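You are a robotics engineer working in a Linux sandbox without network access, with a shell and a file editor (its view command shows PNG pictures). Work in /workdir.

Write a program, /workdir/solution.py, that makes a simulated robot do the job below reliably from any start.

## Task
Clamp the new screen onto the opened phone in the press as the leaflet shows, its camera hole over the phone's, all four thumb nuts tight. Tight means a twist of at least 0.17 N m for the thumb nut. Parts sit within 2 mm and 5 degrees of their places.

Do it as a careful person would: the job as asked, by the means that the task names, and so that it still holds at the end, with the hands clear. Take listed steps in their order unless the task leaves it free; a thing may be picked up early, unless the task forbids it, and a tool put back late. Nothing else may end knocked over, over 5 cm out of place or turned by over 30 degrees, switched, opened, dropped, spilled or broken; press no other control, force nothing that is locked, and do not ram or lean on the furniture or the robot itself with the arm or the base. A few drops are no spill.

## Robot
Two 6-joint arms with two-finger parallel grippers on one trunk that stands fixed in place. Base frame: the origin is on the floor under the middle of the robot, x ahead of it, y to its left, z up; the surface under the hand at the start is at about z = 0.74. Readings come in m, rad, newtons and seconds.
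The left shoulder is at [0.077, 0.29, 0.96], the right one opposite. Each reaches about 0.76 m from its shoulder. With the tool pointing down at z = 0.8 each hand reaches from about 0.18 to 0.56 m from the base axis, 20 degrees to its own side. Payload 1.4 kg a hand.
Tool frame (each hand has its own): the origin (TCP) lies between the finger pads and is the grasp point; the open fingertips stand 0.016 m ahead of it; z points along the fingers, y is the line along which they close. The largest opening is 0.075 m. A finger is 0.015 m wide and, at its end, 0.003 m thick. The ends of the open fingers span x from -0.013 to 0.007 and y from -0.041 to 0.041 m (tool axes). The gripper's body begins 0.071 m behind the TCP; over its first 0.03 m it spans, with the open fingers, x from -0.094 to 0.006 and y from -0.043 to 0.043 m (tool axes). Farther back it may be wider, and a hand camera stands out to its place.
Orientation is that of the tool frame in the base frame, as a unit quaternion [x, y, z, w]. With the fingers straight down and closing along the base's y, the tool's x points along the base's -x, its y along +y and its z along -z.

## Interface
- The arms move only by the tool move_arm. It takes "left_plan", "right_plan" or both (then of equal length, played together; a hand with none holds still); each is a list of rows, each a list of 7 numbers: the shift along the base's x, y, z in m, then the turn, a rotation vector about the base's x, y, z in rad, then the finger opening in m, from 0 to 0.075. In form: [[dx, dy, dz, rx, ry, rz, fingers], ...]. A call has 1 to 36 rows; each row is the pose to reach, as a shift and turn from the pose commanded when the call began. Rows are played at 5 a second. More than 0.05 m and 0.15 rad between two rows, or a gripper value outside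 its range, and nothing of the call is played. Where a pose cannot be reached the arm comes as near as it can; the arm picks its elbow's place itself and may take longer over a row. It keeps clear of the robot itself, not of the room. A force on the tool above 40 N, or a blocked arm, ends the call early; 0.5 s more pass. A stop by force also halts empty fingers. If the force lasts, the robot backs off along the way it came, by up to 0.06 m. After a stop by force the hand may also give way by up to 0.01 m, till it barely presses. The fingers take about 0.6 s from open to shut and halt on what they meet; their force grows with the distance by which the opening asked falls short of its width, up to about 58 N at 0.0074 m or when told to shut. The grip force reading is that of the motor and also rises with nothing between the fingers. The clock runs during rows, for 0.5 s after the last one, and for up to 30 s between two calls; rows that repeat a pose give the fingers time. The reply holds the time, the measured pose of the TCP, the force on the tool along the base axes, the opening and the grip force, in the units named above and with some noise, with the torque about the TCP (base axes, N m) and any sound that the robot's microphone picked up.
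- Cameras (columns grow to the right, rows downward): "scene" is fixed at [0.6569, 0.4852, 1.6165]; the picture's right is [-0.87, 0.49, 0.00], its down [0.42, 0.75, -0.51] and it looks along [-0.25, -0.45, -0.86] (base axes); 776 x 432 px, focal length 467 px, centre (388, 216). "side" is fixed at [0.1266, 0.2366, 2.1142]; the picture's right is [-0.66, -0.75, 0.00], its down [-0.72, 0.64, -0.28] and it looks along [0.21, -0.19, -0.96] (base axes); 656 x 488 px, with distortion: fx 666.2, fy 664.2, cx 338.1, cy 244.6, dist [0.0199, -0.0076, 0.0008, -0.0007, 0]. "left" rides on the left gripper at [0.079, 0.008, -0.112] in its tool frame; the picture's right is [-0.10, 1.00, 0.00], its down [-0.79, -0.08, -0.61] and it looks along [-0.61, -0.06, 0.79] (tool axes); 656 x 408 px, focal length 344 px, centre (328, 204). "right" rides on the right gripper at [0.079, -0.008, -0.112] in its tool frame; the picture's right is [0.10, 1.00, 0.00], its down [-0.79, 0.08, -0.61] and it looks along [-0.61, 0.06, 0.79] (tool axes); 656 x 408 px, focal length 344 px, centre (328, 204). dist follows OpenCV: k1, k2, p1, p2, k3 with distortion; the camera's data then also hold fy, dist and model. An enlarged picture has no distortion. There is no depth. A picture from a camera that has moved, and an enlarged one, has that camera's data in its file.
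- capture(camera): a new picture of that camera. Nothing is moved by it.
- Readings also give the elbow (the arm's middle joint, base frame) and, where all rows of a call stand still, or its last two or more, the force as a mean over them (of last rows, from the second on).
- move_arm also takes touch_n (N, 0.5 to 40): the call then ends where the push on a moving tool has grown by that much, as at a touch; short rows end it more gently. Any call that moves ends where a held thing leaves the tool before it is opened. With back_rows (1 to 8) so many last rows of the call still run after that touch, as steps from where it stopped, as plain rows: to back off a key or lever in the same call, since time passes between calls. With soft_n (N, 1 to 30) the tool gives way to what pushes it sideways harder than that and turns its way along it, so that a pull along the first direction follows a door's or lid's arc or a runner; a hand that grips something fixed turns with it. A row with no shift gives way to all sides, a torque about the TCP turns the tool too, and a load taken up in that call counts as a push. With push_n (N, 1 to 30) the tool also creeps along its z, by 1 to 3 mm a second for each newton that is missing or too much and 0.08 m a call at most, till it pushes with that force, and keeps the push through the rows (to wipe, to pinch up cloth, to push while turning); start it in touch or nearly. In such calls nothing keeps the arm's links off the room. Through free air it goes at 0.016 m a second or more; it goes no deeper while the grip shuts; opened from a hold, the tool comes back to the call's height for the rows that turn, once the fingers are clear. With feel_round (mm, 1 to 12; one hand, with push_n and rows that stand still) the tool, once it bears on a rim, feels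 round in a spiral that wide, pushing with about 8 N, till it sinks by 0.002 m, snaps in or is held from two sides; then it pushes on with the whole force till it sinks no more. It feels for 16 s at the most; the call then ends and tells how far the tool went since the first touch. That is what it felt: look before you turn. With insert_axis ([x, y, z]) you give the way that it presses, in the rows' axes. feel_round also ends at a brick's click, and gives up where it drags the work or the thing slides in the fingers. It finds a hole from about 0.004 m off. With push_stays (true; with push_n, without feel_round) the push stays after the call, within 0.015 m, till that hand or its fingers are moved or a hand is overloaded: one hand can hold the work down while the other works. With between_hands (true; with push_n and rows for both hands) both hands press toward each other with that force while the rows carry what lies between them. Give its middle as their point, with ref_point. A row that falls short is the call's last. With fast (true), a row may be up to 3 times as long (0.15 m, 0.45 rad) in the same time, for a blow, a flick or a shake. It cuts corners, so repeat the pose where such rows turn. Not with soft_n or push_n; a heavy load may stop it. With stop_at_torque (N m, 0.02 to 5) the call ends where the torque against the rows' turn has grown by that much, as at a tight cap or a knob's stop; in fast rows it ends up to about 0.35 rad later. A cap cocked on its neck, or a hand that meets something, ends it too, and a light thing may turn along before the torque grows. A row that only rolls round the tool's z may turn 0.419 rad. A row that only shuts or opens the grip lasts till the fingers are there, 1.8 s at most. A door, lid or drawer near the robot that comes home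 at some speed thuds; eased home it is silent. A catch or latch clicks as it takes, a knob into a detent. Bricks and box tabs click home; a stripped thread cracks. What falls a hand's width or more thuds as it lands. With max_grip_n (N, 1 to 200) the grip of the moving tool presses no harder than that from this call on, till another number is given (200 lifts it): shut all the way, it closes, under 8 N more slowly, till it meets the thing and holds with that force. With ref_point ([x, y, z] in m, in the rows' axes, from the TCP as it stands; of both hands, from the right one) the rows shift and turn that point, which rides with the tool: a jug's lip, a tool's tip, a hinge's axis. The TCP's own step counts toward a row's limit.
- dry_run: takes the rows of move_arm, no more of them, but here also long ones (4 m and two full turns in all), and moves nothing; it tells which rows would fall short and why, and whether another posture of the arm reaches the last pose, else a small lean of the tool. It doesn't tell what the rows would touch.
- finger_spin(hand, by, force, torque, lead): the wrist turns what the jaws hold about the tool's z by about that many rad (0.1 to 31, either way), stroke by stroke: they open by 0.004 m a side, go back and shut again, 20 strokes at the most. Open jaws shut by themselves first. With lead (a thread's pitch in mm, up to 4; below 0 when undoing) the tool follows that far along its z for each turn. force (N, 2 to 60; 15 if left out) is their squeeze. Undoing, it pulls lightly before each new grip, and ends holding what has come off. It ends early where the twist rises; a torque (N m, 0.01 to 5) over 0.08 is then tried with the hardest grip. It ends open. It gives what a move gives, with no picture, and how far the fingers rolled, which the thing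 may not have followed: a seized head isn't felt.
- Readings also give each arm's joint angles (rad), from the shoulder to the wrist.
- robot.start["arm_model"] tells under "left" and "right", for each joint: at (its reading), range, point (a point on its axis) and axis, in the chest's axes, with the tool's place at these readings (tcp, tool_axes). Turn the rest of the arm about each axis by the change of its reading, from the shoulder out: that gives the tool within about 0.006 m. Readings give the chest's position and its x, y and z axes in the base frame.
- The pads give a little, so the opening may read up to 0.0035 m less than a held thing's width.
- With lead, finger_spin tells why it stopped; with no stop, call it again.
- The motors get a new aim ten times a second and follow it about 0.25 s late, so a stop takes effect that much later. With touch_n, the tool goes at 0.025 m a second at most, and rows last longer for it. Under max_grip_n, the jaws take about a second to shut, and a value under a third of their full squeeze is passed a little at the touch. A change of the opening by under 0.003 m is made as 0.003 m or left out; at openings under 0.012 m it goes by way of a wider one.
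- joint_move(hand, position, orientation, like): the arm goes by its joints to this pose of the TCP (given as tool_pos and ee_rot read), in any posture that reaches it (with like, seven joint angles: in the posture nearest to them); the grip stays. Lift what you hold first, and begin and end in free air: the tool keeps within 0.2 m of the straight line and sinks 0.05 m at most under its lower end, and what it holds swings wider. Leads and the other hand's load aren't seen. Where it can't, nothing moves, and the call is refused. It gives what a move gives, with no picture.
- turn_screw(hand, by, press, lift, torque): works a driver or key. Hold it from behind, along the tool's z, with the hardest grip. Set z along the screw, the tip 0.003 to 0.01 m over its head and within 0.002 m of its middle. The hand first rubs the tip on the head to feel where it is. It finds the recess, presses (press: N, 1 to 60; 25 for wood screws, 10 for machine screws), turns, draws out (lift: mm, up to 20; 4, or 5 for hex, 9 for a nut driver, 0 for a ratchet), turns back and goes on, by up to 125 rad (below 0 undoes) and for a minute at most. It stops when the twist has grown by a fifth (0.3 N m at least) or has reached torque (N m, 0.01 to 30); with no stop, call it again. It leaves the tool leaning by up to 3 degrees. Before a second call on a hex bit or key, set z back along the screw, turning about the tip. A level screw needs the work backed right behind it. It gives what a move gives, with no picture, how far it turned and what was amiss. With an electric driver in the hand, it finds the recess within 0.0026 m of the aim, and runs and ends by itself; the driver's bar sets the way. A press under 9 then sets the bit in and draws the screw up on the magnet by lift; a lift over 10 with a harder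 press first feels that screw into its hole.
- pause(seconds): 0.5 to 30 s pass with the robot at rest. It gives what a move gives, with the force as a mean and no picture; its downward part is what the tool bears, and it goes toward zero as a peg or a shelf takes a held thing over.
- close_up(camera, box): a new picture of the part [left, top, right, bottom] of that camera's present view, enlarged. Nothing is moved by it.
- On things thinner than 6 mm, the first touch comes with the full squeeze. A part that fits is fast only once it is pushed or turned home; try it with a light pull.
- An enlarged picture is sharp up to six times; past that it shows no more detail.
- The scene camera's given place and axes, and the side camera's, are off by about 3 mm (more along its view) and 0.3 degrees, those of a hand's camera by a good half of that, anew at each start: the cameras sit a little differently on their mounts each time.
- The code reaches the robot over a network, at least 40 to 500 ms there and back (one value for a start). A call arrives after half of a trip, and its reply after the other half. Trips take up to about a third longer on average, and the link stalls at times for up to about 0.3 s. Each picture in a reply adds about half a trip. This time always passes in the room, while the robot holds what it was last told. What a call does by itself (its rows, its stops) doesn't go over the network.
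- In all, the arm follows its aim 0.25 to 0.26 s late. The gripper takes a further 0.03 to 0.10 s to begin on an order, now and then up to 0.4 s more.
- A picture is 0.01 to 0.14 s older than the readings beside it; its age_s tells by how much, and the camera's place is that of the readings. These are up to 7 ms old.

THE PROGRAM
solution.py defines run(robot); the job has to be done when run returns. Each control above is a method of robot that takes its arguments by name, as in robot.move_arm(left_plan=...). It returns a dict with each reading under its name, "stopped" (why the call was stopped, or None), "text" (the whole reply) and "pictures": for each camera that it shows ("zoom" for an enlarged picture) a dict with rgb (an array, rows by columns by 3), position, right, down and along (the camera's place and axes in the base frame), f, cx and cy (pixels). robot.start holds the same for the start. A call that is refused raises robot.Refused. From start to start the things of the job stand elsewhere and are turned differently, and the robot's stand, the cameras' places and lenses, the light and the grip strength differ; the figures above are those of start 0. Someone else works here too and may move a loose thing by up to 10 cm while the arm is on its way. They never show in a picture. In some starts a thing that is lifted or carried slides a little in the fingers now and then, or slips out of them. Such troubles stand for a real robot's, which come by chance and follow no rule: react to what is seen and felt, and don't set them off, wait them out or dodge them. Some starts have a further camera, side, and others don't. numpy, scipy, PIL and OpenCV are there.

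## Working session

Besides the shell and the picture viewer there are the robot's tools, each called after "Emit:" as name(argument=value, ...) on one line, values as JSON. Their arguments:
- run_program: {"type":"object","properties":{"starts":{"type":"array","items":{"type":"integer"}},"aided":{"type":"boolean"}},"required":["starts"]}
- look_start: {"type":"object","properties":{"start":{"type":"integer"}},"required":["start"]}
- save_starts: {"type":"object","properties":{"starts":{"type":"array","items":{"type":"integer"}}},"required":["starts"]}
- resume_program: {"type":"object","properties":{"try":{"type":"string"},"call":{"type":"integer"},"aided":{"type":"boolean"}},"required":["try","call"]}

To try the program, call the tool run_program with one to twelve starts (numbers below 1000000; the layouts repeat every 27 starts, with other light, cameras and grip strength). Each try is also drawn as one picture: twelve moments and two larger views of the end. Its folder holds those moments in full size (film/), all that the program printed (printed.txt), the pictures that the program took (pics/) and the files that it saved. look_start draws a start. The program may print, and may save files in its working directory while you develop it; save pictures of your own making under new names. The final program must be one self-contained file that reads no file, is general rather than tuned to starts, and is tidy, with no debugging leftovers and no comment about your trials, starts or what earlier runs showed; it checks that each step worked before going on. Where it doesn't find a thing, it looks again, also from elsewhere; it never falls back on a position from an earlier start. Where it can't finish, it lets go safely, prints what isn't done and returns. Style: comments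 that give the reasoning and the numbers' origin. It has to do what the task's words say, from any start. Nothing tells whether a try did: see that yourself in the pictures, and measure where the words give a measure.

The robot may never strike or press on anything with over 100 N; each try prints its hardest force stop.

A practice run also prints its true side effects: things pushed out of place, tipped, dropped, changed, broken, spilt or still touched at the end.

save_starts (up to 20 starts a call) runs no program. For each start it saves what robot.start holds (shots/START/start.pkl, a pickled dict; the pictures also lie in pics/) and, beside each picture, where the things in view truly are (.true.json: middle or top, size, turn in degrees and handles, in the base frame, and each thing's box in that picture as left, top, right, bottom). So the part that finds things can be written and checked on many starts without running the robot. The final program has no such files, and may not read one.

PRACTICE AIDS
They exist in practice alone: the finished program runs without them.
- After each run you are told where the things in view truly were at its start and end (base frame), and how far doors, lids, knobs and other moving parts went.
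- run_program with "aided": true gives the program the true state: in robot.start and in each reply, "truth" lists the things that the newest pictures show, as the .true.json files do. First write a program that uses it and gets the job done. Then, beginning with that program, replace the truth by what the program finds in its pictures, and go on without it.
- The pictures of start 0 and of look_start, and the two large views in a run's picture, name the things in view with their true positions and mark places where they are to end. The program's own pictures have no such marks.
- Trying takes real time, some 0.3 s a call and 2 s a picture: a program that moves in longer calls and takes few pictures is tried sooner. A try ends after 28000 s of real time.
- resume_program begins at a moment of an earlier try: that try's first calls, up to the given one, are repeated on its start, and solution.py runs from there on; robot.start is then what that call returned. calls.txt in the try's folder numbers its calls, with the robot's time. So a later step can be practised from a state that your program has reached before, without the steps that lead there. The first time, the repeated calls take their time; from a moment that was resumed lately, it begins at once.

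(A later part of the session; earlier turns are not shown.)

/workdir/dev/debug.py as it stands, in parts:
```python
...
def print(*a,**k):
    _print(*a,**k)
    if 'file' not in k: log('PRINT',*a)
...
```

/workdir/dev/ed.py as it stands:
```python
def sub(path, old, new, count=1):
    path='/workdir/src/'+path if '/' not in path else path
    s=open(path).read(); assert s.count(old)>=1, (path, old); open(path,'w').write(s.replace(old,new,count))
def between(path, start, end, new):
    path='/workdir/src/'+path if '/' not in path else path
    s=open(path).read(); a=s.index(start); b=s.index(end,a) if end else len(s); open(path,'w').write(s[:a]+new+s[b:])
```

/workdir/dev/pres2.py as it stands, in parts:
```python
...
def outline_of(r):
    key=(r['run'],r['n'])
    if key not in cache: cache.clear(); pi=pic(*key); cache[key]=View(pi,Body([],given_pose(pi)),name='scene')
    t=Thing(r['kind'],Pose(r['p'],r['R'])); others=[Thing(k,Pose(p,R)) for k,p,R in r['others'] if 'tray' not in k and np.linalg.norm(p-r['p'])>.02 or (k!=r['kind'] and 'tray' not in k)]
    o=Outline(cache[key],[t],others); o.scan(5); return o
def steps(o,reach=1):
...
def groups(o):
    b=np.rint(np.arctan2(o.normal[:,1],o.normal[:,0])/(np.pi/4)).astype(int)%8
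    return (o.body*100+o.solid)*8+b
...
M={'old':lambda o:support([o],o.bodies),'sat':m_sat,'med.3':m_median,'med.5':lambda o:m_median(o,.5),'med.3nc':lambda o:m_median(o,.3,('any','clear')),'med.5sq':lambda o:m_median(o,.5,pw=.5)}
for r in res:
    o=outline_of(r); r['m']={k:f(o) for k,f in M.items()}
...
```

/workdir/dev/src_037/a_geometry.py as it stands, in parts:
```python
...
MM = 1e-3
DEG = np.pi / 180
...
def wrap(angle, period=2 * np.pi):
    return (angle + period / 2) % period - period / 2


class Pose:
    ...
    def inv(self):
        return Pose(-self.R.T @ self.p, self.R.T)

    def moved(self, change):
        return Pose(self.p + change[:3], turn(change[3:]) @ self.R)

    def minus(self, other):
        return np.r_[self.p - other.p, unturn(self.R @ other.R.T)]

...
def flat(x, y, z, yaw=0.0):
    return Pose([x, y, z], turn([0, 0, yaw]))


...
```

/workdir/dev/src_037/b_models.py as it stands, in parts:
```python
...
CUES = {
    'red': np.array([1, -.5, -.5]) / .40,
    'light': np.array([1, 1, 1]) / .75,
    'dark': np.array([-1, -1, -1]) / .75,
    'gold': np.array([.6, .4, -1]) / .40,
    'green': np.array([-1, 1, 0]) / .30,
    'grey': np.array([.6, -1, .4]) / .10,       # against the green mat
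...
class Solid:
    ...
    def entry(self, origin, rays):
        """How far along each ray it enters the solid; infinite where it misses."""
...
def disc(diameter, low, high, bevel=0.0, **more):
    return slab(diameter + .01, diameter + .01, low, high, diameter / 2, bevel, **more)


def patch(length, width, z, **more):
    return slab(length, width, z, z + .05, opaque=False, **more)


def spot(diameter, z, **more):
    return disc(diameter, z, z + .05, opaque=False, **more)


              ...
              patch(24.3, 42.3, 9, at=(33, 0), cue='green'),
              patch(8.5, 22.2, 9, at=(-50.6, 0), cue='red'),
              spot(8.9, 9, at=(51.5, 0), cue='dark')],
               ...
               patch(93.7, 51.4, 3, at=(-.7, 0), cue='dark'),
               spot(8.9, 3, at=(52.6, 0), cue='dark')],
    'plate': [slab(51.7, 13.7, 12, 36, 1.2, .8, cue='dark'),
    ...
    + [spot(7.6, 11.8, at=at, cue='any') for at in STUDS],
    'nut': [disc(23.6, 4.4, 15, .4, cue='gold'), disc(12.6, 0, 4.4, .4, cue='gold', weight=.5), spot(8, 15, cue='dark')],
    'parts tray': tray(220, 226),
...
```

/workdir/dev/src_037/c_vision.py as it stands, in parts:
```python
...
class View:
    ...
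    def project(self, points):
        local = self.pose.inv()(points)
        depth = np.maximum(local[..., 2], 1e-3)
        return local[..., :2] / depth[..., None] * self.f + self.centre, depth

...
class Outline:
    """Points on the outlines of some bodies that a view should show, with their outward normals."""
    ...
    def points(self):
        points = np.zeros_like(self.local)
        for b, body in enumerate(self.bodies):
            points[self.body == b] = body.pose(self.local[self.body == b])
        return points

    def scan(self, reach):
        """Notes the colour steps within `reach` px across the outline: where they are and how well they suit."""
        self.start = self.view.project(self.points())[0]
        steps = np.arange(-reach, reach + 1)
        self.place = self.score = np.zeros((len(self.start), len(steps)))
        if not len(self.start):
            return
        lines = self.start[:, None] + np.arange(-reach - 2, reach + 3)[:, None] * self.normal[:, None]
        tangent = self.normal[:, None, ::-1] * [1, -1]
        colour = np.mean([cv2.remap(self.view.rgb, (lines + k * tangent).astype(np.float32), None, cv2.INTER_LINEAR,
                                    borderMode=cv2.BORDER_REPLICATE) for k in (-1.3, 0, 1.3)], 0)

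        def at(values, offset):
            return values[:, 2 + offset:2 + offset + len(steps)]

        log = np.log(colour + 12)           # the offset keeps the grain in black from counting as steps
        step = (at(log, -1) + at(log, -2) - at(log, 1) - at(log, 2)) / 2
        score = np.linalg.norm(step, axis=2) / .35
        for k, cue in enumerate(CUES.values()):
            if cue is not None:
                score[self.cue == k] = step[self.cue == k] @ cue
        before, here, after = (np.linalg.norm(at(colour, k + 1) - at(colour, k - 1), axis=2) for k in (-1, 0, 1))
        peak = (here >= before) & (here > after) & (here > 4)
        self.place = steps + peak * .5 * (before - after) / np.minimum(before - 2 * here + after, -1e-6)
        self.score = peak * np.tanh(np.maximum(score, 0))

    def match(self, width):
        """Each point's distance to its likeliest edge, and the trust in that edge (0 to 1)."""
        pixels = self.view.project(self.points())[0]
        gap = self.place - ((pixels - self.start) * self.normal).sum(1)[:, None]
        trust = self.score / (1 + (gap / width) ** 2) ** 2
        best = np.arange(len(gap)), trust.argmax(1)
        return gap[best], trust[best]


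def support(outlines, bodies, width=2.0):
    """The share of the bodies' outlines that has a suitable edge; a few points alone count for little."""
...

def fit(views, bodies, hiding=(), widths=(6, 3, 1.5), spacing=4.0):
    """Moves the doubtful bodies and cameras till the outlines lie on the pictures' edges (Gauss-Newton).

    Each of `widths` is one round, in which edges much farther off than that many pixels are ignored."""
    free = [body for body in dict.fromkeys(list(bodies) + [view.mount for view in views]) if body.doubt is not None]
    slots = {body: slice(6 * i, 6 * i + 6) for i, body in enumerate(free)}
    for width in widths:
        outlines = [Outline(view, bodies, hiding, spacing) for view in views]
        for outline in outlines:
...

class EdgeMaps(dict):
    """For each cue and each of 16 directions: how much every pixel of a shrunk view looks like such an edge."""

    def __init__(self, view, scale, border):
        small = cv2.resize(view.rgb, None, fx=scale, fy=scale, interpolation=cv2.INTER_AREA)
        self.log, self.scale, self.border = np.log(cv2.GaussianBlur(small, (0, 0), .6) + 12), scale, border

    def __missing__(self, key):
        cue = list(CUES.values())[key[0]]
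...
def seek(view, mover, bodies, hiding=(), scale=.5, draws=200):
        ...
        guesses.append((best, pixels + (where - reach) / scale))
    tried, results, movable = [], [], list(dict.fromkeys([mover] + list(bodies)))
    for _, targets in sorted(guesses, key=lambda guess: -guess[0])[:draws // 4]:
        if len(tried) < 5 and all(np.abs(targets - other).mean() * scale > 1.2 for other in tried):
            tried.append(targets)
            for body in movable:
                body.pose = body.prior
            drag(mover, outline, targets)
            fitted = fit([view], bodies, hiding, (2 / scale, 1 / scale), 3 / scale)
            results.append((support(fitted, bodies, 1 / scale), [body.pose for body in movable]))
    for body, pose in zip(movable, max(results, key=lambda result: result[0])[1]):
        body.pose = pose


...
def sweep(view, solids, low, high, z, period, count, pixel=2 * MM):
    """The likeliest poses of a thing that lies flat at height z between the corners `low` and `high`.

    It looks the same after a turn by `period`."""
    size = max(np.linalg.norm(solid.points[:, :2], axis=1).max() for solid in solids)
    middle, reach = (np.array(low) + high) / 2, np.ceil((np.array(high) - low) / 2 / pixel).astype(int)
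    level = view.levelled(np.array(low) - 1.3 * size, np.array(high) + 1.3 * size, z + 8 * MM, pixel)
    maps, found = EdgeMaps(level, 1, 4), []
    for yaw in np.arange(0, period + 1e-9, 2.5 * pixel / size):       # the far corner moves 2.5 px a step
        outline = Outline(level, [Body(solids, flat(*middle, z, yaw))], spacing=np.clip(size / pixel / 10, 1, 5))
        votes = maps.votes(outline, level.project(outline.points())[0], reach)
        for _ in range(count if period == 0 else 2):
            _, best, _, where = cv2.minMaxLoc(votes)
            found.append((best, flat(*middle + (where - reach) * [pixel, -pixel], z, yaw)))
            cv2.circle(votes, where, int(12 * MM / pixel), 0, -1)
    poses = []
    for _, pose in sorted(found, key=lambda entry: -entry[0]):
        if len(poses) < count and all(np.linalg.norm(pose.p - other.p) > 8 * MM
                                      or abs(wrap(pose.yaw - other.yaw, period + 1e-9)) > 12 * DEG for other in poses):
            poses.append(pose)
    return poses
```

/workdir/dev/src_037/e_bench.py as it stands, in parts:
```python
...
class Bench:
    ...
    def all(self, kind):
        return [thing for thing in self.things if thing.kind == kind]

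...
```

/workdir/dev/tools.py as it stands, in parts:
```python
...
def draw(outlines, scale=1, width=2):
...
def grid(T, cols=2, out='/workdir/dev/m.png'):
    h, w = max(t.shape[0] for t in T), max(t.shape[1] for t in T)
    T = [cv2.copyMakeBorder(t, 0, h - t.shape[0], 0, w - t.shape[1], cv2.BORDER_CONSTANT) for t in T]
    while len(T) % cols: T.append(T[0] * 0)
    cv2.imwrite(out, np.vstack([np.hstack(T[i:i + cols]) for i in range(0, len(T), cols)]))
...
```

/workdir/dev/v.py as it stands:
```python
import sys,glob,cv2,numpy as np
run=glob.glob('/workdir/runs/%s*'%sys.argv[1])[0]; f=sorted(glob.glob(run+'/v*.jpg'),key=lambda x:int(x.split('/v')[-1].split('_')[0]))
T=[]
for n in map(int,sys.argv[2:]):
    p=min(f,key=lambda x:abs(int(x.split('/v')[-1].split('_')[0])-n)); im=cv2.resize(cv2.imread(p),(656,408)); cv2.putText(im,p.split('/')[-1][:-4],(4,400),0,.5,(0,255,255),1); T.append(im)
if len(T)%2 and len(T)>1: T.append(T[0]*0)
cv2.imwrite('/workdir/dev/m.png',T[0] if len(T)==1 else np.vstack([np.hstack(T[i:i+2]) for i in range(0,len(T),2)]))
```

```bash
cd /workdir && sed -n '260,272p;283,297p;309,325p' runs/037_start11/log.txt | cut -c1-235; grep -n "^66[0-9] \|^67[0-2] " runs/037_start11/calls.txt | tr '\n' ';'
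```

```text
[1415|649|1022s] STEP running down nut 4
[1416|649|1022s] strokes right lean 28 (104.0 -40.0)
[1426|654|1030s] look r  all 0.56 surp (0.5 -0.8 0.7)(-0.0 -0.3 -0.1) err (-6.0 -9.6 -2.7)(-0.5 -0.2 -1.7) bed:0.51 parts:0.18 scree:0.57 phone:0.03 pad:0.16 plate:0.67 nut:0.51 nut:0.65 nut:0.60 nut:0.60 phone:0.00  2.5s
[1426|654|1030s]   gauge (-0.0 0.0 -0.0) (52.0) T -59.0 0.792
[1433|659|1037s] look r  all 0.61 surp (-0.4 -0.2 -0.4)(-0.1 -0.1 0.0) err (-9.2 -9.5 -3.4)(-0.5 1.1 -1.8) bed:0.37 scree:0.78 phone:0.00 plate:0.68 nut:0.55 nut:0.63  2.0s
[1433|659|1037s]   gauge (0.0 -0.0 0.2) (52.0) T -59.0 0.792
[1439|662|1042s] look r  all 0.61 surp (-1.6 -1.9 -0.9)(-0.5 0.1 -0.1) err (-9.4 -11.4 -2.8)(-1.8 1.3 -1.8) bed:0.44 scree:0.75 plate:0.67 nut:0.66  2.3s
[1439|662|1042s]   gauge (0.1 0.0 0.3) (52.0) T -59.0 0.792
[1443|665|1046s] look r  all 0.63 surp (0.2 -0.8 -0.6)(-0.1 0.1 0.1) err (-9.2 -11.8 -2.7)(-1.8 1.5 -1.6) bed:0.51 scree:0.63 plate:0.66 nut:0.64  2.0s
[1443|665|1046s]   gauge (0.3 0.0 0.2) (52.0) T -59.0 0.792
[1455|670|1054s]   stroke 145 True (-0.5 -0.4 0.4)(-0.1 0.2 -0.0) end (7.1 0.4 10.8)(0.5 -1.7 0.0) (0.0) 37.5 [-2.  -2.9  0.9] [5. 0. 1.] T -60.0 0.792
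[1455|670|1054s] TROUBLE
[1455|670|1054s] PRINT Trouble in running down nut 4: the fingers did not close on a nut.
[1496|695|1081s] STEP running down nut 4
[1497|695|1081s] strokes right lean 32 (104.0 -40.0)
[1502|698|1088s] look r  all 0.58 surp (0.4 -0.1 1.4)(0.1 -0.2 0.0) err (-5.7 -9.4 -1.7)(-0.3 -0.4 -1.6) bed:0.51 scree:0.58 phone:0.03 pad:0.15 plate:0.68 nut:0.57 nut:0.64 nut:0.59 nut:0.55 parts:0.32 phone:0.67  2.0s
[1502|698|1088s]   gauge (0.0 0.0 -0.0) (52.0) T -60.0 0.792
[1506|701|1093s] look r  all 0.61 surp (-0.3 -0.1 -1.5)(-0.1 -0.1 -0.1) err (-9.1 -9.2 -3.8)(-0.4 1.1 -1.8) bed:0.38 scree:0.77 plate:0.67 nut:0.52 nut:0.60 phone:0.66  2.0s
[1506|701|1093s]   gauge (-0.0 0.0 0.0) (52.0) T -60.0 0.792
[1511|704|1098s] look r  all 0.59 surp (-0.0 -0.3 1.1)(-0.1 0.2 0.0) err (-8.9 -11.2 -1.9)(-1.7 1.5 -1.7) bed:0.45 scree:0.70 plate:0.69 nut:0.63 phone:0.47  2.0s
[1511|704|1098s]   gauge (0.1 0.1 0.3) (52.0) T -60.0 0.792
[1516|707|1102s] look r  all 0.60 surp (-0.4 -0.8 -1.8)(-0.1 0.0 0.1) err (-9.3 -11.7 -3.4)(-1.9 1.6 -1.6) bed:0.51 scree:0.60 plate:0.62 nut:0.60 phone:0.55  3.9s
[1516|707|1102s]   gauge (0.3 -0.0 0.1) (52.0) T -60.0 0.792
[1526|710|1108s]   stroke 144 True (-0.9 -0.1 -1.0)(0.0 -0.1 0.1) end (-0.1 -0.3 -1.8)(0.4 0.8 0.0) (22.9) 17.2 [ 0.9 -0.6 -1.6] [-4.  2.  4.] T 156.0 0.791
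[1597|723|1150s] look r  all 0.62 surp (0.2 0.4 0.6)(0.2 0.0 0.1) err (-9.1 -11.2 -2.9)(-1.7 1.6 -1.6) bed:0.53 scree:0.61 plate:0.64 nut:0.62 phone:0.57  2.0s
[1597|723|1150s]   gauge (0.1 0.0 0.1) (49.6) T 154.0 0.789
[1607|726|1156s]   stroke 145 True (0.2 0.9 1.5)(0.0 0.3 -0.1) end (7.8 1.0 10.8)(0.8 -1.8 0.0) (0.0) 44.6 [ 1.  -0.5  1.3] [-2.  0.  2.] T 153.0 0.789
[1607|726|1156s] TROUBLE
[1653|751|1183s] STEP running down nut 4
[1654|751|1183s] strokes right lean 32 (104.0 -40.0)
[1661|754|1191s] look r  all 0.57 surp (0.1 -0.1 0.8)(-0.0 -0.0 0.1) err (-5.8 -9.6 -1.8)(-0.4 -0.3 -1.6) bed:0.49 scree:0.59 phone:0.04 pad:0.14 plate:0.68 nut:0.51 nut:0.63 nut:0.64 nut:0.57 parts:0.47 phone:0.66  2.4s
[1661|754|1191s]   gauge (-0.0 -0.1 -0.1) (49.6) T 153.0 0.789
[1666|757|1196s] look r  all 0.61 surp (-0.5 -0.5 -1.1)(-0.1 -0.1 -0.1) err (-9.5 -9.6 -3.7)(-0.4 1.1 -1.8) bed:0.40 scree:0.78 phone:0.00 plate:0.67 nut:0.49 nut:0.61 phone:0.62  2.5s
[1666|757|1196s]   gauge (0.1 -0.1 -0.1) (49.6) T 153.0 0.789
[1671|760|1201s] look r  all 0.60 surp (0.2 0.1 0.2)(-0.0 0.2 -0.0) err (-9.1 -11.4 -2.7)(-1.8 1.6 -1.7) bed:0.44 scree:0.67 plate:0.72 nut:0.61 phone:0.47  2.2s
[1671|760|1201s]   gauge (0.0 -0.0 0.3) (49.6) T 153.0 0.789
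[1675|763|1204s] look r  all 0.61 surp (-0.1 -0.5 -0.3)(-0.0 -0.0 0.0) err (-9.2 -11.8 -2.9)(-1.8 1.6 -1.7) bed:0.51 scree:0.62 plate:0.63 nut:0.61 phone:0.57  2.1s
[1675|763|1204s]   gauge (-0.1 -0.0 0.2) (49.6) T 153.0 0.789
[1686|765|1210s]   stroke 144 True (0.5 0.7 -1.3)(0.1 -0.3 -0.1) end (0.3 -0.5 -3.3)(0.3 0.4 0.0) (22.9) 16.2 [ 0.7 -2.2  0.3] [-10.   3.   1.] T 9.0 0.789
[1758|778|1251s] look r  all 0.62 surp (0.3 0.4 0.9)(0.1 -0.0 0.1) err (-8.9 -11.3 -2.1)(-1.7 1.6 -1.6) bed:0.50 scree:0.63 plate:0.63 nut:0.62 phone:0.57  2.3s
[1758|778|1251s]   gauge (0.0 -0.0 0.1) (47.2) T 8.0 0.787
[1766|779|1256s]   stroke 144 True (0.0 0.4 1.4)(0.1 -0.1 -0.1) end (0.0 0.3 0.7)(0.3 0.1 -0.0) (23.1) 15.7 [-0.2 -1.6  0.3] [ 0. 12.  4.] T -137.0 0.787
[1792|786|1273s] look r  all 0.63 surp (-0.5 -1.2 -1.5)(-0.1 -0.1 -0.1) err (-9.6 -10.2 -4.2)(-0.7 1.4 -1.8) bed:0.45 scree:0.69 plate:0.80 nut:0.54 nut:0.59 phone:0.54  2.0s
[1792|786|1273s]   gauge (-0.1 -0.0 0.1) (46.3) T 27.0 0.786
[1792|786|1273s] DUMP running_down_nut_4
660:660 1040.7 s move_arm;661:661 1041.8 s pause;662:662 1041.9 s close_up;663:663 1044.3 s move_arm;664:664 1045.5 s pause;665:665 1045.6 s close_up;666:666 1046.8 s move_arm;667:667 1047.6 s move_arm;668:668 1048.5 s move_arm;669:669 1049.3 s move_arm;670:670 1054.3 s move_arm;671:671 1055.4 s pause;672:672 1056.5 s pause;
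```

```bash
cd /workdir && python3 - <<'EOF'
L=[l.split() for l in open('runs/037_start11/calls.txt')]
t={int(l[0]):float(l[1]) for l in L}; k={int(l[0]):l[3] for l in L}
for a,b in((666,671),(708,727),(764,786),(600,649)):
    print(' '.join('%d%s:%.1f'%(i,k[i][0],t[i]-t[i-1]) for i in range(a,b+1)))
EOF
python3 dev/v.py 037_start11 665 723
```

```text
666m:1.2 667m:0.8 668m:0.9 669m:0.8 670m:5.0 671p:1.1
708m:1.2 709m:0.9 710m:4.1 711m:3.2 712m:4.1 713m:3.2 714m:4.3 715m:3.2 716m:4.2 717m:3.2 718m:4.1 719m:3.4 720m:4.1 721m:3.2 722p:1.2 723c:0.1 724m:1.2 725m:0.9 726m:4.8 727p:1.1
764m:1.3 765m:4.4 766m:3.3 767m:3.8 768m:3.2 769m:3.9 770m:3.4 771m:4.2 772m:3.3 773m:4.2 774m:3.3 775m:4.0 776m:3.2 777p:1.2 778c:0.1 779m:4.4 780m:3.3 781m:4.0 782m:3.3 783m:3.0 784m:2.5 785p:1.1 786c:0.1
600p:1.2 601c:0.1 602m:3.1 603p:1.2 604c:0.1 605m:2.4 606p:1.1 607c:0.1 608m:4.1 609m:3.0 610m:3.8 611m:3.1 612m:4.3 613m:3.0 614m:3.7 615m:3.1 616m:3.9 617m:3.0 618m:3.9 619m:2.8 620p:1.1 621c:0.2 622m:4.2 623m:3.0 624m:3.9 625m:3.0 626m:3.9 627m:3.0 628m:3.9 629m:3.1 630m:4.0 631m:3.1 632m:4.0 633m:3.0 634p:1.2 635c:0.1 636m:4.2 637m:3.1 638m:3.8 639m:3.5 640m:3.8 641m:3.1 642m:3.8 643m:3.2 644m:3.8 645m:3.1 646m:2.6 647m:2.5 648p:1.1 649c:0.1
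```

View /workdir/dev/m.png

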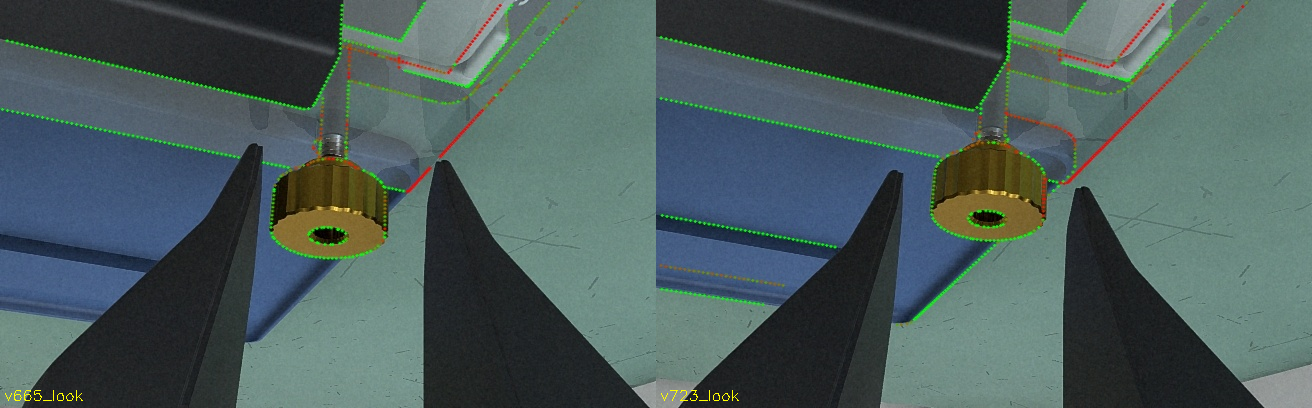

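```bash
cd /workdir && python3 - <<'EOF'
s=open('dev/pres2.py').read()
a=s.index("M={"); b=s.index("for r in res:")
s=s[:a]+'''def m_frac(o,sat=.5,lo=.35,hi=.75,pw=1,peak=False):
    if not len(o.table): return 0
    sc,_=steps(o); g=np.unique(groups(o),return_inverse=True)[1]; w=o.weight*(o.cue!=list(CUES).index('any'))
    hit=np.clip(sc.max(1)/sat,0,1)
    if peak: hit=np.clip(o.match(2)[1]/sat,0,1)
    W=np.bincount(g,w); m=np.bincount(g,w*hit)/np.maximum(W,1e-9)
    return (W**pw)@np.clip((m-lo)/(hi-lo),0,1)/((W**pw).sum()+6**pw)
old=lambda o:support([o],o.bodies)
M={'old':old,'frac':m_frac,'frac.8':lambda o:m_frac(o,.8),'fr.5.9':lambda o:m_frac(o,.5,.5,.9),'fr.5.9sq':lambda o:m_frac(o,.5,.5,.9,.5),'pk':lambda o:m_frac(o,.35,.4,.8,1,True),'mix':lambda o:(old(o)+2*m_frac(o,.5,.5,.9))/3}
for r in res:
    if 'tray' in r['kind'] and (r['s'],r['n']) in((13,8),(6,8),(12,11)) and r['v']>.45: r['ok']=True
'''+s[b:]
open('dev/pres2.py','w').write(s)
EOF
python3 dev/pres2.py | cut -c1-150
```

```text
bed
  old      true 0.49(14/6) 0.51(9/6) 0.54(12/6) med 0.66 | phantom 0.23(15/7) 0.22(4/7) 0.21(12/8) | wrong 
  frac     true 0.88(0/6) 0.94(9/6) 0.94(14/6) med 0.99 | phantom 0.35(4/8) 0.32(15/7) 0.31(12/8) | wrong 
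  frac.8   true 0.87(0/6) 0.90(3/6) 0.93(14/6) med 0.99 | phantom 0.33(4/8) 0.32(15/7) 0.30(8/8) | wrong 
  fr.5.9   true 0.85(0/6) 0.91(14/6) 0.91(3/6) med 0.99 | phantom 0.31(4/8) 0.31(15/7) 0.29(8/8) | wrong 
  fr.5.9sq true 0.73(0/6) 0.83(14/6) 0.88(9/6) med 0.98 | phantom 0.22(4/7) 0.20(14/8) 0.18(15/7) | wrong 
  pk       true 0.81(12/6) 0.85(0/6) 0.86(9/6) med 0.96 | phantom 0.30(15/7) 0.30(12/8) 0.29(6/7) | wrong 
  mix      true 0.76(0/6) 0.77(14/6) 0.79(9/6) med 0.87 | phantom 0.28(15/7) 0.27(4/8) 0.26(12/8) | wrong 
parts tray
  old      true 0.37(9/9) 0.46(11/9) 0.47(0/9) med 0.57 | phantom 0.53(3/10) 0.52(6/9) 0.51(13/9) | wrong 0.09(9) -0.02(11)
  frac     true 0.87(9/9) 0.94(3/9) 0.96(4/9) med 0.96 | phantom 0.78(15/10) 0.77(15/10) 0.77(11/10) | wrong -0.15(9) -0.21(15)
  frac.8   true 0.59(9/9) 0.94(3/9) 0.96(4/9) med 0.96 | phantom 0.78(15/10) 0.77(15/10) 0.77(11/10) | wrong 0.14(9) -0.26(15)
  fr.5.9   true 0.71(9/9) 0.87(3/9) 0.96(4/9) med 0.96 | phantom 0.77(15/10) 0.75(15/10) 0.75(10/9) | wrong 0.02(9) -0.21(15)
  fr.5.9sq true 0.66(9/9) 0.78(3/9) 0.92(15/9) med 0.92 | phantom 0.68(0/10) 0.68(15/10) 0.67(15/10) | wrong -0.00(9) -0.24(15)
  pk       true 0.48(9/9) 0.64(11/9) 0.73(0/9) med 0.95 | phantom 0.77(15/10) 0.76(15/10) 0.76(6/9) | wrong 0.25(9) 0.09(11)
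  mix      true 0.60(9/9) 0.79(3/9) 0.79(11/9) med 0.82 | phantom 0.67(15/10) 0.66(6/9) 0.66(13/9) | wrong 0.04(9) -0.16(11)
phone tray
  old      true 0.38(11/11) 0.39(9/12) 0.39(14/12) med 0.55 | phantom 0.49(3/12) 0.47(8/12) 0.47(8/12) | wrong 0.09(9) 0.06(13)
  frac     true 0.88(11/11) 0.95(9/12) 0.95(13/11) med 0.96 | phantom 0.87(12/11) 0.73(15/12) 0.73(15/12) | wrong 0.00(9) 0.00(0)
  frac.8   true 0.82(9/12) 0.84(11/11) 0.93(6/10) med 0.96 | phantom 0.81(12/11) 0.73(0/12) 0.73(15/12) | wrong 0.06(9) 0.02(6)
  fr.5.9   true 0.81(11/11) 0.88(13/11) 0.92(10/10) med 0.96 | phantom 0.80(12/11) 0.73(0/12) 0.72(15/12) | wrong 0.00(10) 0.00(9)
  fr.5.9sq true 0.75(11/11) 0.85(13/11) 0.87(9/12) med 0.90 | phantom 0.74(12/11) 0.70(0/12) 0.69(0/12) | wrong 0.00(9) 0.00(10)
  pk       true 0.49(9/12) 0.67(11/11) 0.72(14/12) med 0.77 | phantom 0.79(12/11) 0.72(6/11) 0.72(15/12) | wrong 0.12(6) 0.04(15)
  mix      true 0.67(11/11) 0.76(9/12) 0.77(14/12) med 0.80 | phantom 0.65(12/11) 0.64(3/12) 0.63(3/12) | wrong 0.03(9) 0.02(13)
screen
  old      true 0.84(15/13) 0.85(10/12) 0.91(6/12) med 0.91 | phantom 0.63(14/15) 0.61(12/14) 0.60(13/15) | wrong -0.10(10) -0.10(11)
  frac     true 0.91(15/13) 0.98(8/13) 0.98(10/12) med 0.98 | phantom 0.86(15/14) 0.84(3/14) 0.81(3/14) | wrong -0.04(11) -0.04(13)
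  frac.8   true 0.89(15/13) 0.93(10/12) 0.98(8/13) med 0.98 | phantom 0.84(15/14) 0.76(13/15) 0.75(10/13) | wrong 0.01(10) -0.04(13)
  fr.5.9   true 0.87(15/13) 0.93(6/12) 0.94(10/12) med 0.98 | phantom 0.80(15/14) 0.76(13/15) 0.74(10/13) | wrong -0.01(10) -0.04(13)
  fr.5.9sq true 0.87(15/13) 0.92(6/12) 0.93(10/12) med 0.96 | phantom 0.75(12/14) 0.74(13/15) 0.71(10/13) | wrong -0.12(10) -0.14(13)
  pk       true 0.87(15/13) 0.88(10/12) 0.98(6/12) med 0.98 | phantom 0.77(15/14) 0.75(13/15) 0.72(10/13) | wrong 0.06(10) -0.04(8)
  mix      true 0.86(15/13) 0.91(10/12) 0.92(6/12) med 0.96 | phantom 0.71(13/15) 0.70(15/14) 0.69(10/13) | wrong -0.04(10) -0.06(4)
phone
  old      true 0.74(0/15) 0.80(12/15) 0.85(6/14) med 0.87 | phantom 0.60(12/16) 0.59(12/16) 0.59(12/16) | wrong -0.17(3) -0.22(6)
  frac     true 0.89(0/15) 0.97(15/16) 0.97(8/14) med 0.99 | phantom 0.89(4/17) 0.85(4/17) 0.85(8/15) | wrong -0.13(3) -0.20(6)
  frac.8   true 0.88(0/15) 0.95(9/17) 0.95(15/16) med 0.98 | phantom 0.85(8/15) 0.85(8/15) 0.85(14/17) | wrong -0.15(3) -0.23(6)
  fr.5.9   true 0.86(0/15) 0.95(15/16) 0.97(9/17) med 0.98 | phantom 0.85(8/15) 0.85(14/17) 0.84(14/17) | wrong -0.15(3) -0.23(6)
  fr.5.9sq true 0.86(0/15) 0.94(15/16) 0.95(10/14) med 0.97 | phantom 0.84(8/15) 0.82(14/17) 0.81(8/15) | wrong -0.21(3) -0.29(6)
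  pk       true 0.85(0/15) 0.94(4/16) 0.94(14/16) med 0.97 | phantom 0.85(8/15) 0.85(8/15) 0.83(12/16) | wrong -0.18(3) -0.25(6)
  mix      true 0.82(0/15) 0.92(15/16) 0.92(12/15) med 0.94 | phantom 0.75(12/16) 0.75(12/16) 0.75(8/15) | wrong -0.16(3) -0.23(6)
pad
  old      true 0.87(0/17) 0.88(9/19) 0.90(14/18) med 0.92 | phantom 0.63(4/19) 0.61(12/19) 0.61(3/20) | wrong 
  frac     true 0.97(8/17) 0.97(14/18) 0.97(10/16) med 0.97 | phantom 0.97(13/19) 0.97(4/19) 0.97(12/18) | wrong 
  frac.8   true 0.97(8/17) 0.97(14/18) 0.97(10/16) med 0.97 | phantom 0.97(13/19) 0.97(4/19) 0.97(12/18) | wrong 
  fr.5.9   true 0.97(8/17) 0.97(14/18) 0.97(10/16) med 0.97 | phantom 0.97(13/19) 0.97(4/19) 0.97(12/18) | wrong 
  fr.5.9sq true 0.93(14/18) 0.93(15/19) 0.93(8/17) med 0.93 | phantom 0.93(13/19) 0.93(4/19) 0.93(12/18) | wrong 
  pk       true 0.95(0/17) 0.97(8/17) 0.97(14/18) med 0.97 | phantom 0.97(9/21) 0.94(13/19) 0.94(12/18) | wrong 
  mix      true 0.94(0/17) 0.94(9/19) 0.95(14/18) med 0.95 | phantom 0.84(13/19) 0.82(4/19) 0.82(3/20) | wrong 
plate
  old      true 0.63(0/20) 0.77(10/19) 0.80(4/21) med 0.83 | phantom 0.60(15/23) 0.45(14/22) 0.45(4/22) | wrong 
  frac     true 0.94(0/20) 0.96(10/19) 0.97(13/21) med 0.98 | phantom 0.81(15/23) 0.67(4/22) 0.65(4/22) | wrong 
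  frac.8   true 0.85(0/20) 0.92(13/21) 0.92(10/19) med 0.94 | phantom 0.78(15/23) 0.64(4/22) 0.62(4/22) | wrong 
  fr.5.9   true 0.92(0/20) 0.93(10/19) 0.95(13/21) med 0.97 | phantom 0.75(15/23) 0.59(12/22) 0.56(4/22) | wrong 
  fr.5.9sq true 0.84(0/20) 0.89(10/19) 0.90(13/21) med 0.94 | phantom 0.64(15/23) 0.52(12/22) 0.47(4/22) | wrong 
  pk       true 0.81(0/20) 0.95(10/19) 0.98(4/21) med 0.98 | phantom 0.76(15/23) 0.59(12/22) 0.54(4/22) | wrong 
  mix      true 0.82(0/20) 0.88(10/19) 0.90(13/21) med 0.93 | phantom 0.70(15/23) 0.53(12/22) 0.52(4/22) | wrong 
nut
  old      true 0.61(12/24) 0.62(3/29) 0.62(12/27) med 0.68 | phantom 0.52(12/29) 0.44(13/29) 0.37(8/29) | wrong 
  frac     true 0.86(12/25) 0.86(3/28) 0.86(11/26) med 0.91 | phantom 0.75(12/29) 0.67(12/28) 0.64(13/29) | wrong 
  frac.8   true 0.86(12/25) 0.86(3/28) 0.86(6/27) med 0.91 | phantom 0.75(12/29) 0.66(12/28) 0.62(13/29) | wrong 
  fr.5.9   true 0.85(12/25) 0.86(3/28) 0.86(10/25) med 0.91 | phantom 0.75(12/29) 0.67(12/28) 0.62(13/29) | wrong 
  fr.5.9sq true 0.81(12/25) 0.81(3/28) 0.82(10/25) med 0.91 | phantom 0.79(12/29) 0.78(12/28) 0.66(8/28) | wrong 
  pk       true 0.86(10/24) 0.86(3/28) 0.86(12/25) med 0.90 | phantom 0.69(12/29) 0.57(8/29) 0.53(12/28) | wrong 
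  mix      true 0.78(12/25) 0.78(12/24) 0.78(3/28) med 0.83 | phantom 0.67(12/29) 0.57(12/28) 0.56(13/29) | wrong 
```

```bash
cd /workdir && python3 - <<'EOF'
s=open('dev/pres2.py').read(); exec(s[:s.index("for r in res:\n    if 'tray'")])
T=[]
for key in [(13,19),(4,19),(15,14),(4,17),(8,15),(15,23),(12,29),(12,11),(9,9)]:
    r=max((r for r in res if (r['s'],r['n'])==key),key=lambda r:m_frac(outline_of(r)))
    im=cv2.resize(draw([outline_of(r)])[0],(440,300)); cv2.putText(im,'%s %d/%d'%(r['kind'],*key),(4,20),0,.6,(0,255,255),2); T.append(im)
grid(T,3)
EOF
```

```text
(no output)
```

View /workdir/dev/m.png

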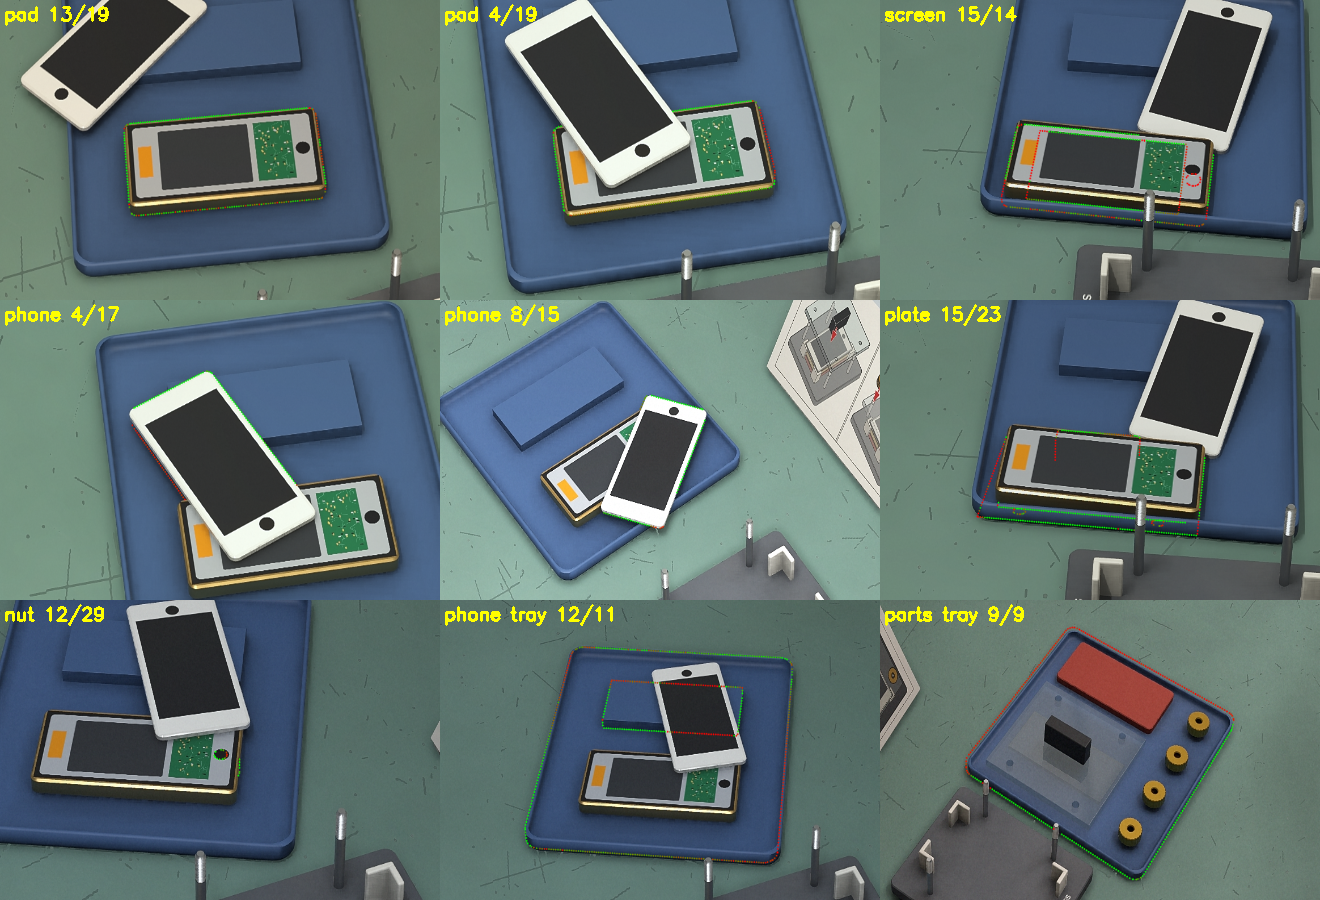

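```bash
cd /workdir && grep -h "  end\|  rub\|  hover\|plan \|TROUBLE" runs/037_start3/log.txt | sed -n '13,40p' | cut -c1-200; echo; grep -H "  end" runs/037_start*/log.txt | awk -F'[()]' '{split($6,a," "); m=a[1]; for(i in a) if(a[i]>m) m=a[i]; if(m>1.6 && $0 ~ /\[\(/) print}' | cut -c10-220
```

```text
[ 479|299| 368s] plan plate r lean 20 along   0 hd    0 c 0.0 o26 -> (0.51 -0.06    0) c 0.1 o26
[ 520|325| 402s]   hover (-0.1 -0.4 0.1)(-0.1 0.1 -0.1)
[ 522|326| 404s]   rub 0 (-0.8 -0.9 -4.4)(-0.1 0.2 -0.1) [ 0.1  0.3 -1.1]
[ 533|332| 409s]   end (-1.6 -1.6 2.5)(-1.5 -0.7 -0.8) (1.6 3.3 5.0 0.0) [-0.1  0.1  0.1] [([0.509, -0.061, 0.792], 0.0, 0, [0.774, 0.81])]
[ 551|345| 422s]   hover (-0.3 -0.3 -1.0)(0.1 -0.2 0.0)
[ 553|346| 424s]   rub 0 (-1.1 -0.7 -4.1)(-0.1 0.1 -0.0) [-0.6 -0.8 -1.5]
[ 566|352| 430s]   end (-2.0 -1.4 2.4)(-1.5 -0.1 -0.7) (0.9 4.0 4.2 0.7) [ 0.4 -0.4  1.5] [([0.509, -0.06, 0.792], 0.0, 0, [0.774, 0.81])]
[ 581|361| 439s]   hover (-0.1 -0.8 0.2)(0.1 0.2 0.1)
[ 583|362| 441s]   rub 0 (-0.2 -0.9 -2.1)(0.2 0.1 -0.2) [-0.1 -0.3 -1.5]
[ 585|363| 442s]   rub 2 (-0.2 -1.0 -5.8)(-0.1 0.5 -0.2) [-1.9 -1.4 -2.4]
[ 594|368| 447s]   end (0.4 -0.6 5.8)(0.2 -0.4 -0.6) (6.5 5.2 6.2 5.5) [-0.3 -0.8  5.1] [([0.511, -0.06, 0.797], 0.0, 1, [0.778, 0.816])]
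[ 594|368| 447s] TROUBLE
[ 638|390| 472s] plan plate r lean 20 along   0 hd    1 c 0.1 o26 -> (0.51 -0.06    0) c 0.1 o26
[ 651|398| 487s] TROUBLE
[ 669|410| 497s] plan plate r lean 20 along   0 hd   -0 c 0.1 o26 -> (0.51 -0.06    0) c 0.1 o26
[ 711|440| 536s] TROUBLE
[ 732|452| 545s] plan plate r lean 20 along   0 hd    1 c 0.1 o26 -> (0.51 -0.06    0) c 0.1 o26
[ 745|460| 560s] TROUBLE
[ 764|472| 570s] plan plate r lean 20 along   0 hd   -1 c 0.1 o26 -> (0.51 -0.06    0) c 0.1 o26
[ 779|482| 587s] TROUBLE
[ 798|494| 597s] plan plate r lean 20 along   0 hd   -1 c 0.1 o26 -> (0.51 -0.06    0) c 0.1 o26
[ 809|502| 612s] TROUBLE
[ 825|514| 622s] plan plate r lean 20 along   0 hd    1 c 0.1 o26 -> (0.51 -0.06    0) c 0.1 o26
[ 836|522| 636s] TROUBLE

start11/log.txt:[ 463|284| 354s]   end (-0.8 -0.5 5.1)(-0.4 -0.1 -0.1) (4.8 5.5 5.7 4.6) [0.6 2.5 5.9] [([0.559, -0.06, 0.797], 0.0, 1, [0.778, 0.816])]
start13/log.txt:[ 120| 81|  95s]   end (1.0 -0.3 2.0)(-0.1 0.2 0.1) (1.8 2.2 1.9 2.2) [-1.4 -1.7  4.9] [([0.61, 0.04, 0.76], 0.0, 0, [0.756, 0.764])]
start13/log.txt:[ 169|113| 126s]   end (0.9 0.2 2.4)(0.4 0.1 0.1) (2.5 2.3 2.0 2.7) [-1.  -0.7  4.8] [([0.61, 0.04, 0.76], 0.0, 1, [0.756, 0.765])]
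start13/log.txt:[ 214|140| 153s]   end (0.4 -0.3 2.0)(0.2 0.2 0.0) (1.9 2.1 1.7 2.3) [0.7 0.  5.3] [([0.61, 0.04, 0.76], 0.0, 0, [0.756, 0.764])]
start16/log.txt:[ 428|278| 340s]   end (-1.8 -0.8 6.1)(-0.6 0.2 -0.4) (5.2 7.0 6.5 5.7) [0.8 0.2 5.2] [([0.509, -0.01, 0.797], 0.0, 0, [0.779, 0.816])]
start2/log.txt:[ 483|271| 396s]   end (-1.3 -0.8 6.4)(-0.5 -0.1 -0.2) (6.1 6.8 7.1 5.8) [ 1.  -0.4  4.7] [([0.509, -0.06, 0.798], 0.0, 0, [0.779, 0.816])]
start2/log.txt:[ 525|299| 427s]   end (-0.1 0.1 0.3)(-0.5 -0.8 -0.3) (0.7 -0.0 1.7 -1.1) [0.9 0.  0.6] [([0.51, -0.06, 0.792], 0.0, 0, [0.774, 0.81])]
start3/log.txt:[ 533|332| 409s]   end (-1.6 -1.6 2.5)(-1.5 -0.7 -0.8) (1.6 3.3 5.0 0.0) [-0.1  0.1  0.1] [([0.509, -0.061, 0.792], 0.0, 0, [0.774, 0.81])]
start3/log.txt:[ 566|352| 430s]   end (-2.0 -1.4 2.4)(-1.5 -0.1 -0.7) (0.9 4.0 4.2 0.7) [ 0.4 -0.4  1.5] [([0.509, -0.06, 0.792], 0.0, 0, [0.774, 0.81])]
start3/log.txt:[ 594|368| 447s]   end (0.4 -0.6 5.8)(0.2 -0.4 -0.6) (6.5 5.2 6.2 5.5) [-0.3 -0.8  5.1] [([0.511, -0.06, 0.797], 0.0, 1, [0.778, 0.816])]
start7/log.txt:[ 353|219| 265s]   end (1.3 3.3 2.9)(0.8 -0.0 0.2) (3.3 2.5 2.5 3.3) [-0.9 -1.   4.3] [([0.511, -0.007, 0.775], 0.0, 1, [0.773, 0.777]), ([0.51, -0.01, 0.769], 0.0, 0, [0.74, 0.798]), ([0.772, -0.
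```

```bash
cd /workdir && python3 - <<'EOF'
exec(open('/workdir/dev/ed.py').read())
# models
sub('b_models' if False else 'a_geometry.py', """    'red': np.array([1, -.5, -.5]) / .40,
""", """    'red': np.array([1, -1.4, .4]) / .60,        # weighted so that gold, white, blue and green are all near zero
""")
sub('a_geometry.py', """    'gold': np.array([.6, .4, -1]) / .40,
""", """    'brass': np.array([.6, .4, -1]) / .40,
    'gold': np.array([.6, .4, -1]) / .40,
""") if False else None
EOF
grep -n "CUES = " src/*.py
```

```text
src/b_models.py:6:CUES = {Traceback (most recent call last):
  File "<stdin>", line 3, in <module>
  File "<string>", line 3, in sub
AssertionError: ('/workdir/src/a_geometry.py', "    'red': np.array([1, -.5, -.5]) / .40,\n")
```

```bash
cd /workdir && python3 - <<'EOF'
exec(open('/workdir/dev/ed.py').read())
sub('b_models.py', """    'red': np.array([1, -.5, -.5]) / .40,
""", """    'red': np.array([1, -1.4, .4]) / .60,       # weighted so that gold and white are near zero
""")
sub('b_models.py', """    'gold': np.array([.6, .4, -1]) / .40,
""", """    'gold': np.array([.6, .4, -1]) / .40,
    'brass': np.array([.6, .4, -1]) / .40,      # named apart, since a nut shows well in front of the covered phone
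""")
sub('b_models.py', "patch(8.5, 22.2, 9, at=(-50.6, 0), cue='red')", "patch(8.5, 22.2, 9, at=(-50.6, 0), cue='brass')")
sub('b_models.py', "spot(8.9, 3, at=(52.6, 0), cue='dark')]", "spot(8.9, 3, at=(52.6, 0), cue='dark', weight=4)],      # the hole alone tells the ends apart\n   XX")
sub('b_models.py', "\n   XX,\n", "\n")
sub('b_models.py', "[disc(23.6, 4.4, 15, .4, cue='gold'), disc(12.6, 0, 4.4, .4, cue='gold', weight=.5), spot(8, 15, cue='dark')]",
 "[disc(23.6, 4.4, 15, .4, cue='brass'), disc(12.6, 0, 4.4, .4, cue='brass', weight=.5), spot(8, 15, cue='dark')]")

sub('c_vision.py', """        steps = np.arange(-reach, reach + 1)
        self.place = self.score = np.zeros((len(self.start), len(steps)))""", """        steps = np.arange(-reach, reach + 1)
        self.place = self.step = self.score = np.zeros((len(self.start), len(steps)))""")
sub('c_vision.py', """        score = np.linalg.norm(step, axis=2) / .35
        for k, cue in enumerate(CUES.values()):
            if cue is not None:
                score[self.cue == k] = step[self.cue == k] @ cue
""", """        self.step = np.linalg.norm(step, axis=2) / .35
        for k, cue in enumerate(CUES.values()):
            if cue is not None:
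                self.step[self.cue == k] = step[self.cue == k] @ cue
""")
sub('c_vision.py', "np.tanh(np.maximum(score, 0))", "np.tanh(np.maximum(self.step, 0))")
between('c_vision.py', "    def match(self, width):", "def fit(", '''    def gaps(self):
        pixels = self.view.project(self.points())[0]
        return self.place - ((pixels - self.start) * self.normal).sum(1)[:, None]

    def match(self, width):
        """Each point's distance to its likeliest edge, and the trust in that edge (0 to 1)."""
        gap = self.gaps()
        trust = self.score / (1 + (gap / width) ** 2) ** 2
        best = np.arange(len(gap)), trust.argmax(1)
        return gap[best], trust[best]

    def sides_shown(self):
        """For each point, whether its side shows (0 to 1).  A side is the points of a solid that face one way.

        It shows if most of them lie on a step, even a faint one; clutter gives strong steps at a few points."""
        hits = np.clip(2 * np.where(abs(self.gaps()) < 1.5, self.step, 0).max(1), 0, 1)
        ways = np.rint(np.arctan2(self.normal[:, 1], self.normal[:, 0]) / (np.pi / 4)).astype(int) % 8
        sides = (self.body * 32 + self.solid) * 8 + ways
        return np.clip((np.bincount(sides, hits)[sides] / np.bincount(sides)[sides] - .35) / .4, 0, 1)

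    def weights(self, bodies):
        return self.weight * np.array([body in bodies for body in self.bodies])[self.body]


def support(outline, bodies, width=2.0):
    """How closely the bodies' outlines lie on strong edges (0 to 1); a few points alone count for little."""
    weights = outline.weights(bodies)
    return weights @ outline.match(width)[1] / (weights.sum() + 6)


def presence(outline, bodies, least=0):
    """The share of the bodies' outlines that shows at all, reckoned from `least` points at the least."""
    weights = outline.weights(bodies) * (outline.cue != list(CUES).index('any'))
    return weights @ outline.sides_shown() / max(weights.sum() + 4, least)


''')
between('c_vision.py', "def fit(", "class EdgeMaps", '''def fit(view, bodies, hiding=(), widths=(6, 3, 1.5), spacing=4.0):
    """Moves the doubtful bodies and camera till the outlines lie on the picture's edges (Gauss-Newton).

    Each of `widths` is one round, in which edges much farther off than that many pixels are ignored."""
    free = [body for body in dict.fromkeys(list(bodies) + [view.mount]) if body.doubt is not None]
    slots = {body: slice(6 * i, 6 * i + 6) for i, body in enumerate(free)}
    for width in widths:
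        outline = Outline(view, bodies, hiding, spacing)
        outline.scan(int(2.5 * width) + 2)
        for _ in range(5 if free else 0):
            points, (gap, trust) = outline.points(), outline.match(width)
            slopes = np.zeros((len(gap), 6 * len(free)))
            for b, body in enumerate(bodies):
                if body in slots:
                    own = outline.body == b
                    slopes[own, slots[body]] = view.slopes(points[own], outline.normal[own], body.pose.p)
            if view.mount in slots:
                slopes[:, slots[view.mount]] = -view.slopes(points, outline.normal, view.mount.pose.p)
            weighted = slopes.T * (trust * outline.weight / (width ** 2 + 1))
            normal, pull = weighted @ slopes, weighted @ gap
            for body, slot in slots.items():
                stiffness = np.linalg.inv(body.doubt @ body.doubt.T)
                normal[slot, slot] += stiffness
                pull[slot] += stiffness @ body.prior.minus(body.pose)
            covariance = np.linalg.inv(normal)
            for body, slot in slots.items():
                body.pose, body.covariance = body.pose.moved(covariance[slot] @ pull), covariance[slot, slot]
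    return outline


''')
sub('c_vision.py', """            fitted = fit([view], bodies, hiding, (2 / scale, 1 / scale), 3 / scale)
""", """            fitted = fit(view, bodies, hiding, (2 / scale, 1 / scale), 3 / scale)
""")
between('c_vision.py', "    poses = []\n    for _, pose in sorted(found", None, '''    poses = []
    for _, pose in sorted(found, key=lambda entry: -entry[0]):
        near = [other for other in poses if np.linalg.norm(pose.p - other.p) < .7 * size]
        if len(poses) < count and len(near) < 2 and all(np.linalg.norm(pose.p - other.p) > max(8 * MM, .2 * size)
                                                        or abs(wrap(pose.yaw - other.yaw, period + 1e-9)) > 12 * DEG for other in near):
            poses.append(pose)
    return poses
''')
sub('c_vision.py', """        for _ in range(count if period == 0 else 2):
            _, best, _, where = cv2.minMaxLoc(votes)
            found.append((best, flat(*middle + (where - reach) * [pixel, -pixel], z, yaw)))
            cv2.circle(votes, where, int(12 * MM / pixel), 0, -1)""", """        for _ in range(count if period == 0 else 3):
            _, best, _, where = cv2.minMaxLoc(votes)
            found.append((best, flat(*middle + (where - reach) * [pixel, -pixel], z, yaw)))
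            cv2.circle(votes, where, int(max(12 * MM, .25 * size) / pixel), 0, -1)""")
EOF
sed -n '/^MODELS/,/^}/p' src/b_models.py | sed -n '12,22p'
```

```text
              patch(8.5, 22.2, 9, at=(-50.6, 0), cue='brass'),
              spot(8.9, 9, at=(51.5, 0), cue='dark')],
    'screen': [slab(125.9, 59.9, 0, 3, 5, .4, cue='light'),
               patch(93.7, 51.4, 3, at=(-.7, 0), cue='dark'),
               spot(8.9, 3, at=(52.6, 0), cue='dark', weight=4)],      # the hole alone tells the ends apart
    'plate': [slab(51.7, 13.7, 12, 36, 1.2, .8, cue='dark'),
              slab(131.7, 123.8, 0, 12, opaque=False, hard=True),
              patch(131.7, 123.8, 11.8, cue='clear'),
              patch(118, 54, 4, cue='clear', weight=.3)]
    + [spot(7.6, 11.8, at=at, cue='any') for at in STUDS],
    'nut': [disc(23.6, 4.4, 15, .4, cue='brass'), disc(12.6, 0, 4.4, .4, cue='brass', weight=.5), spot(8, 15, cue='dark')],
```

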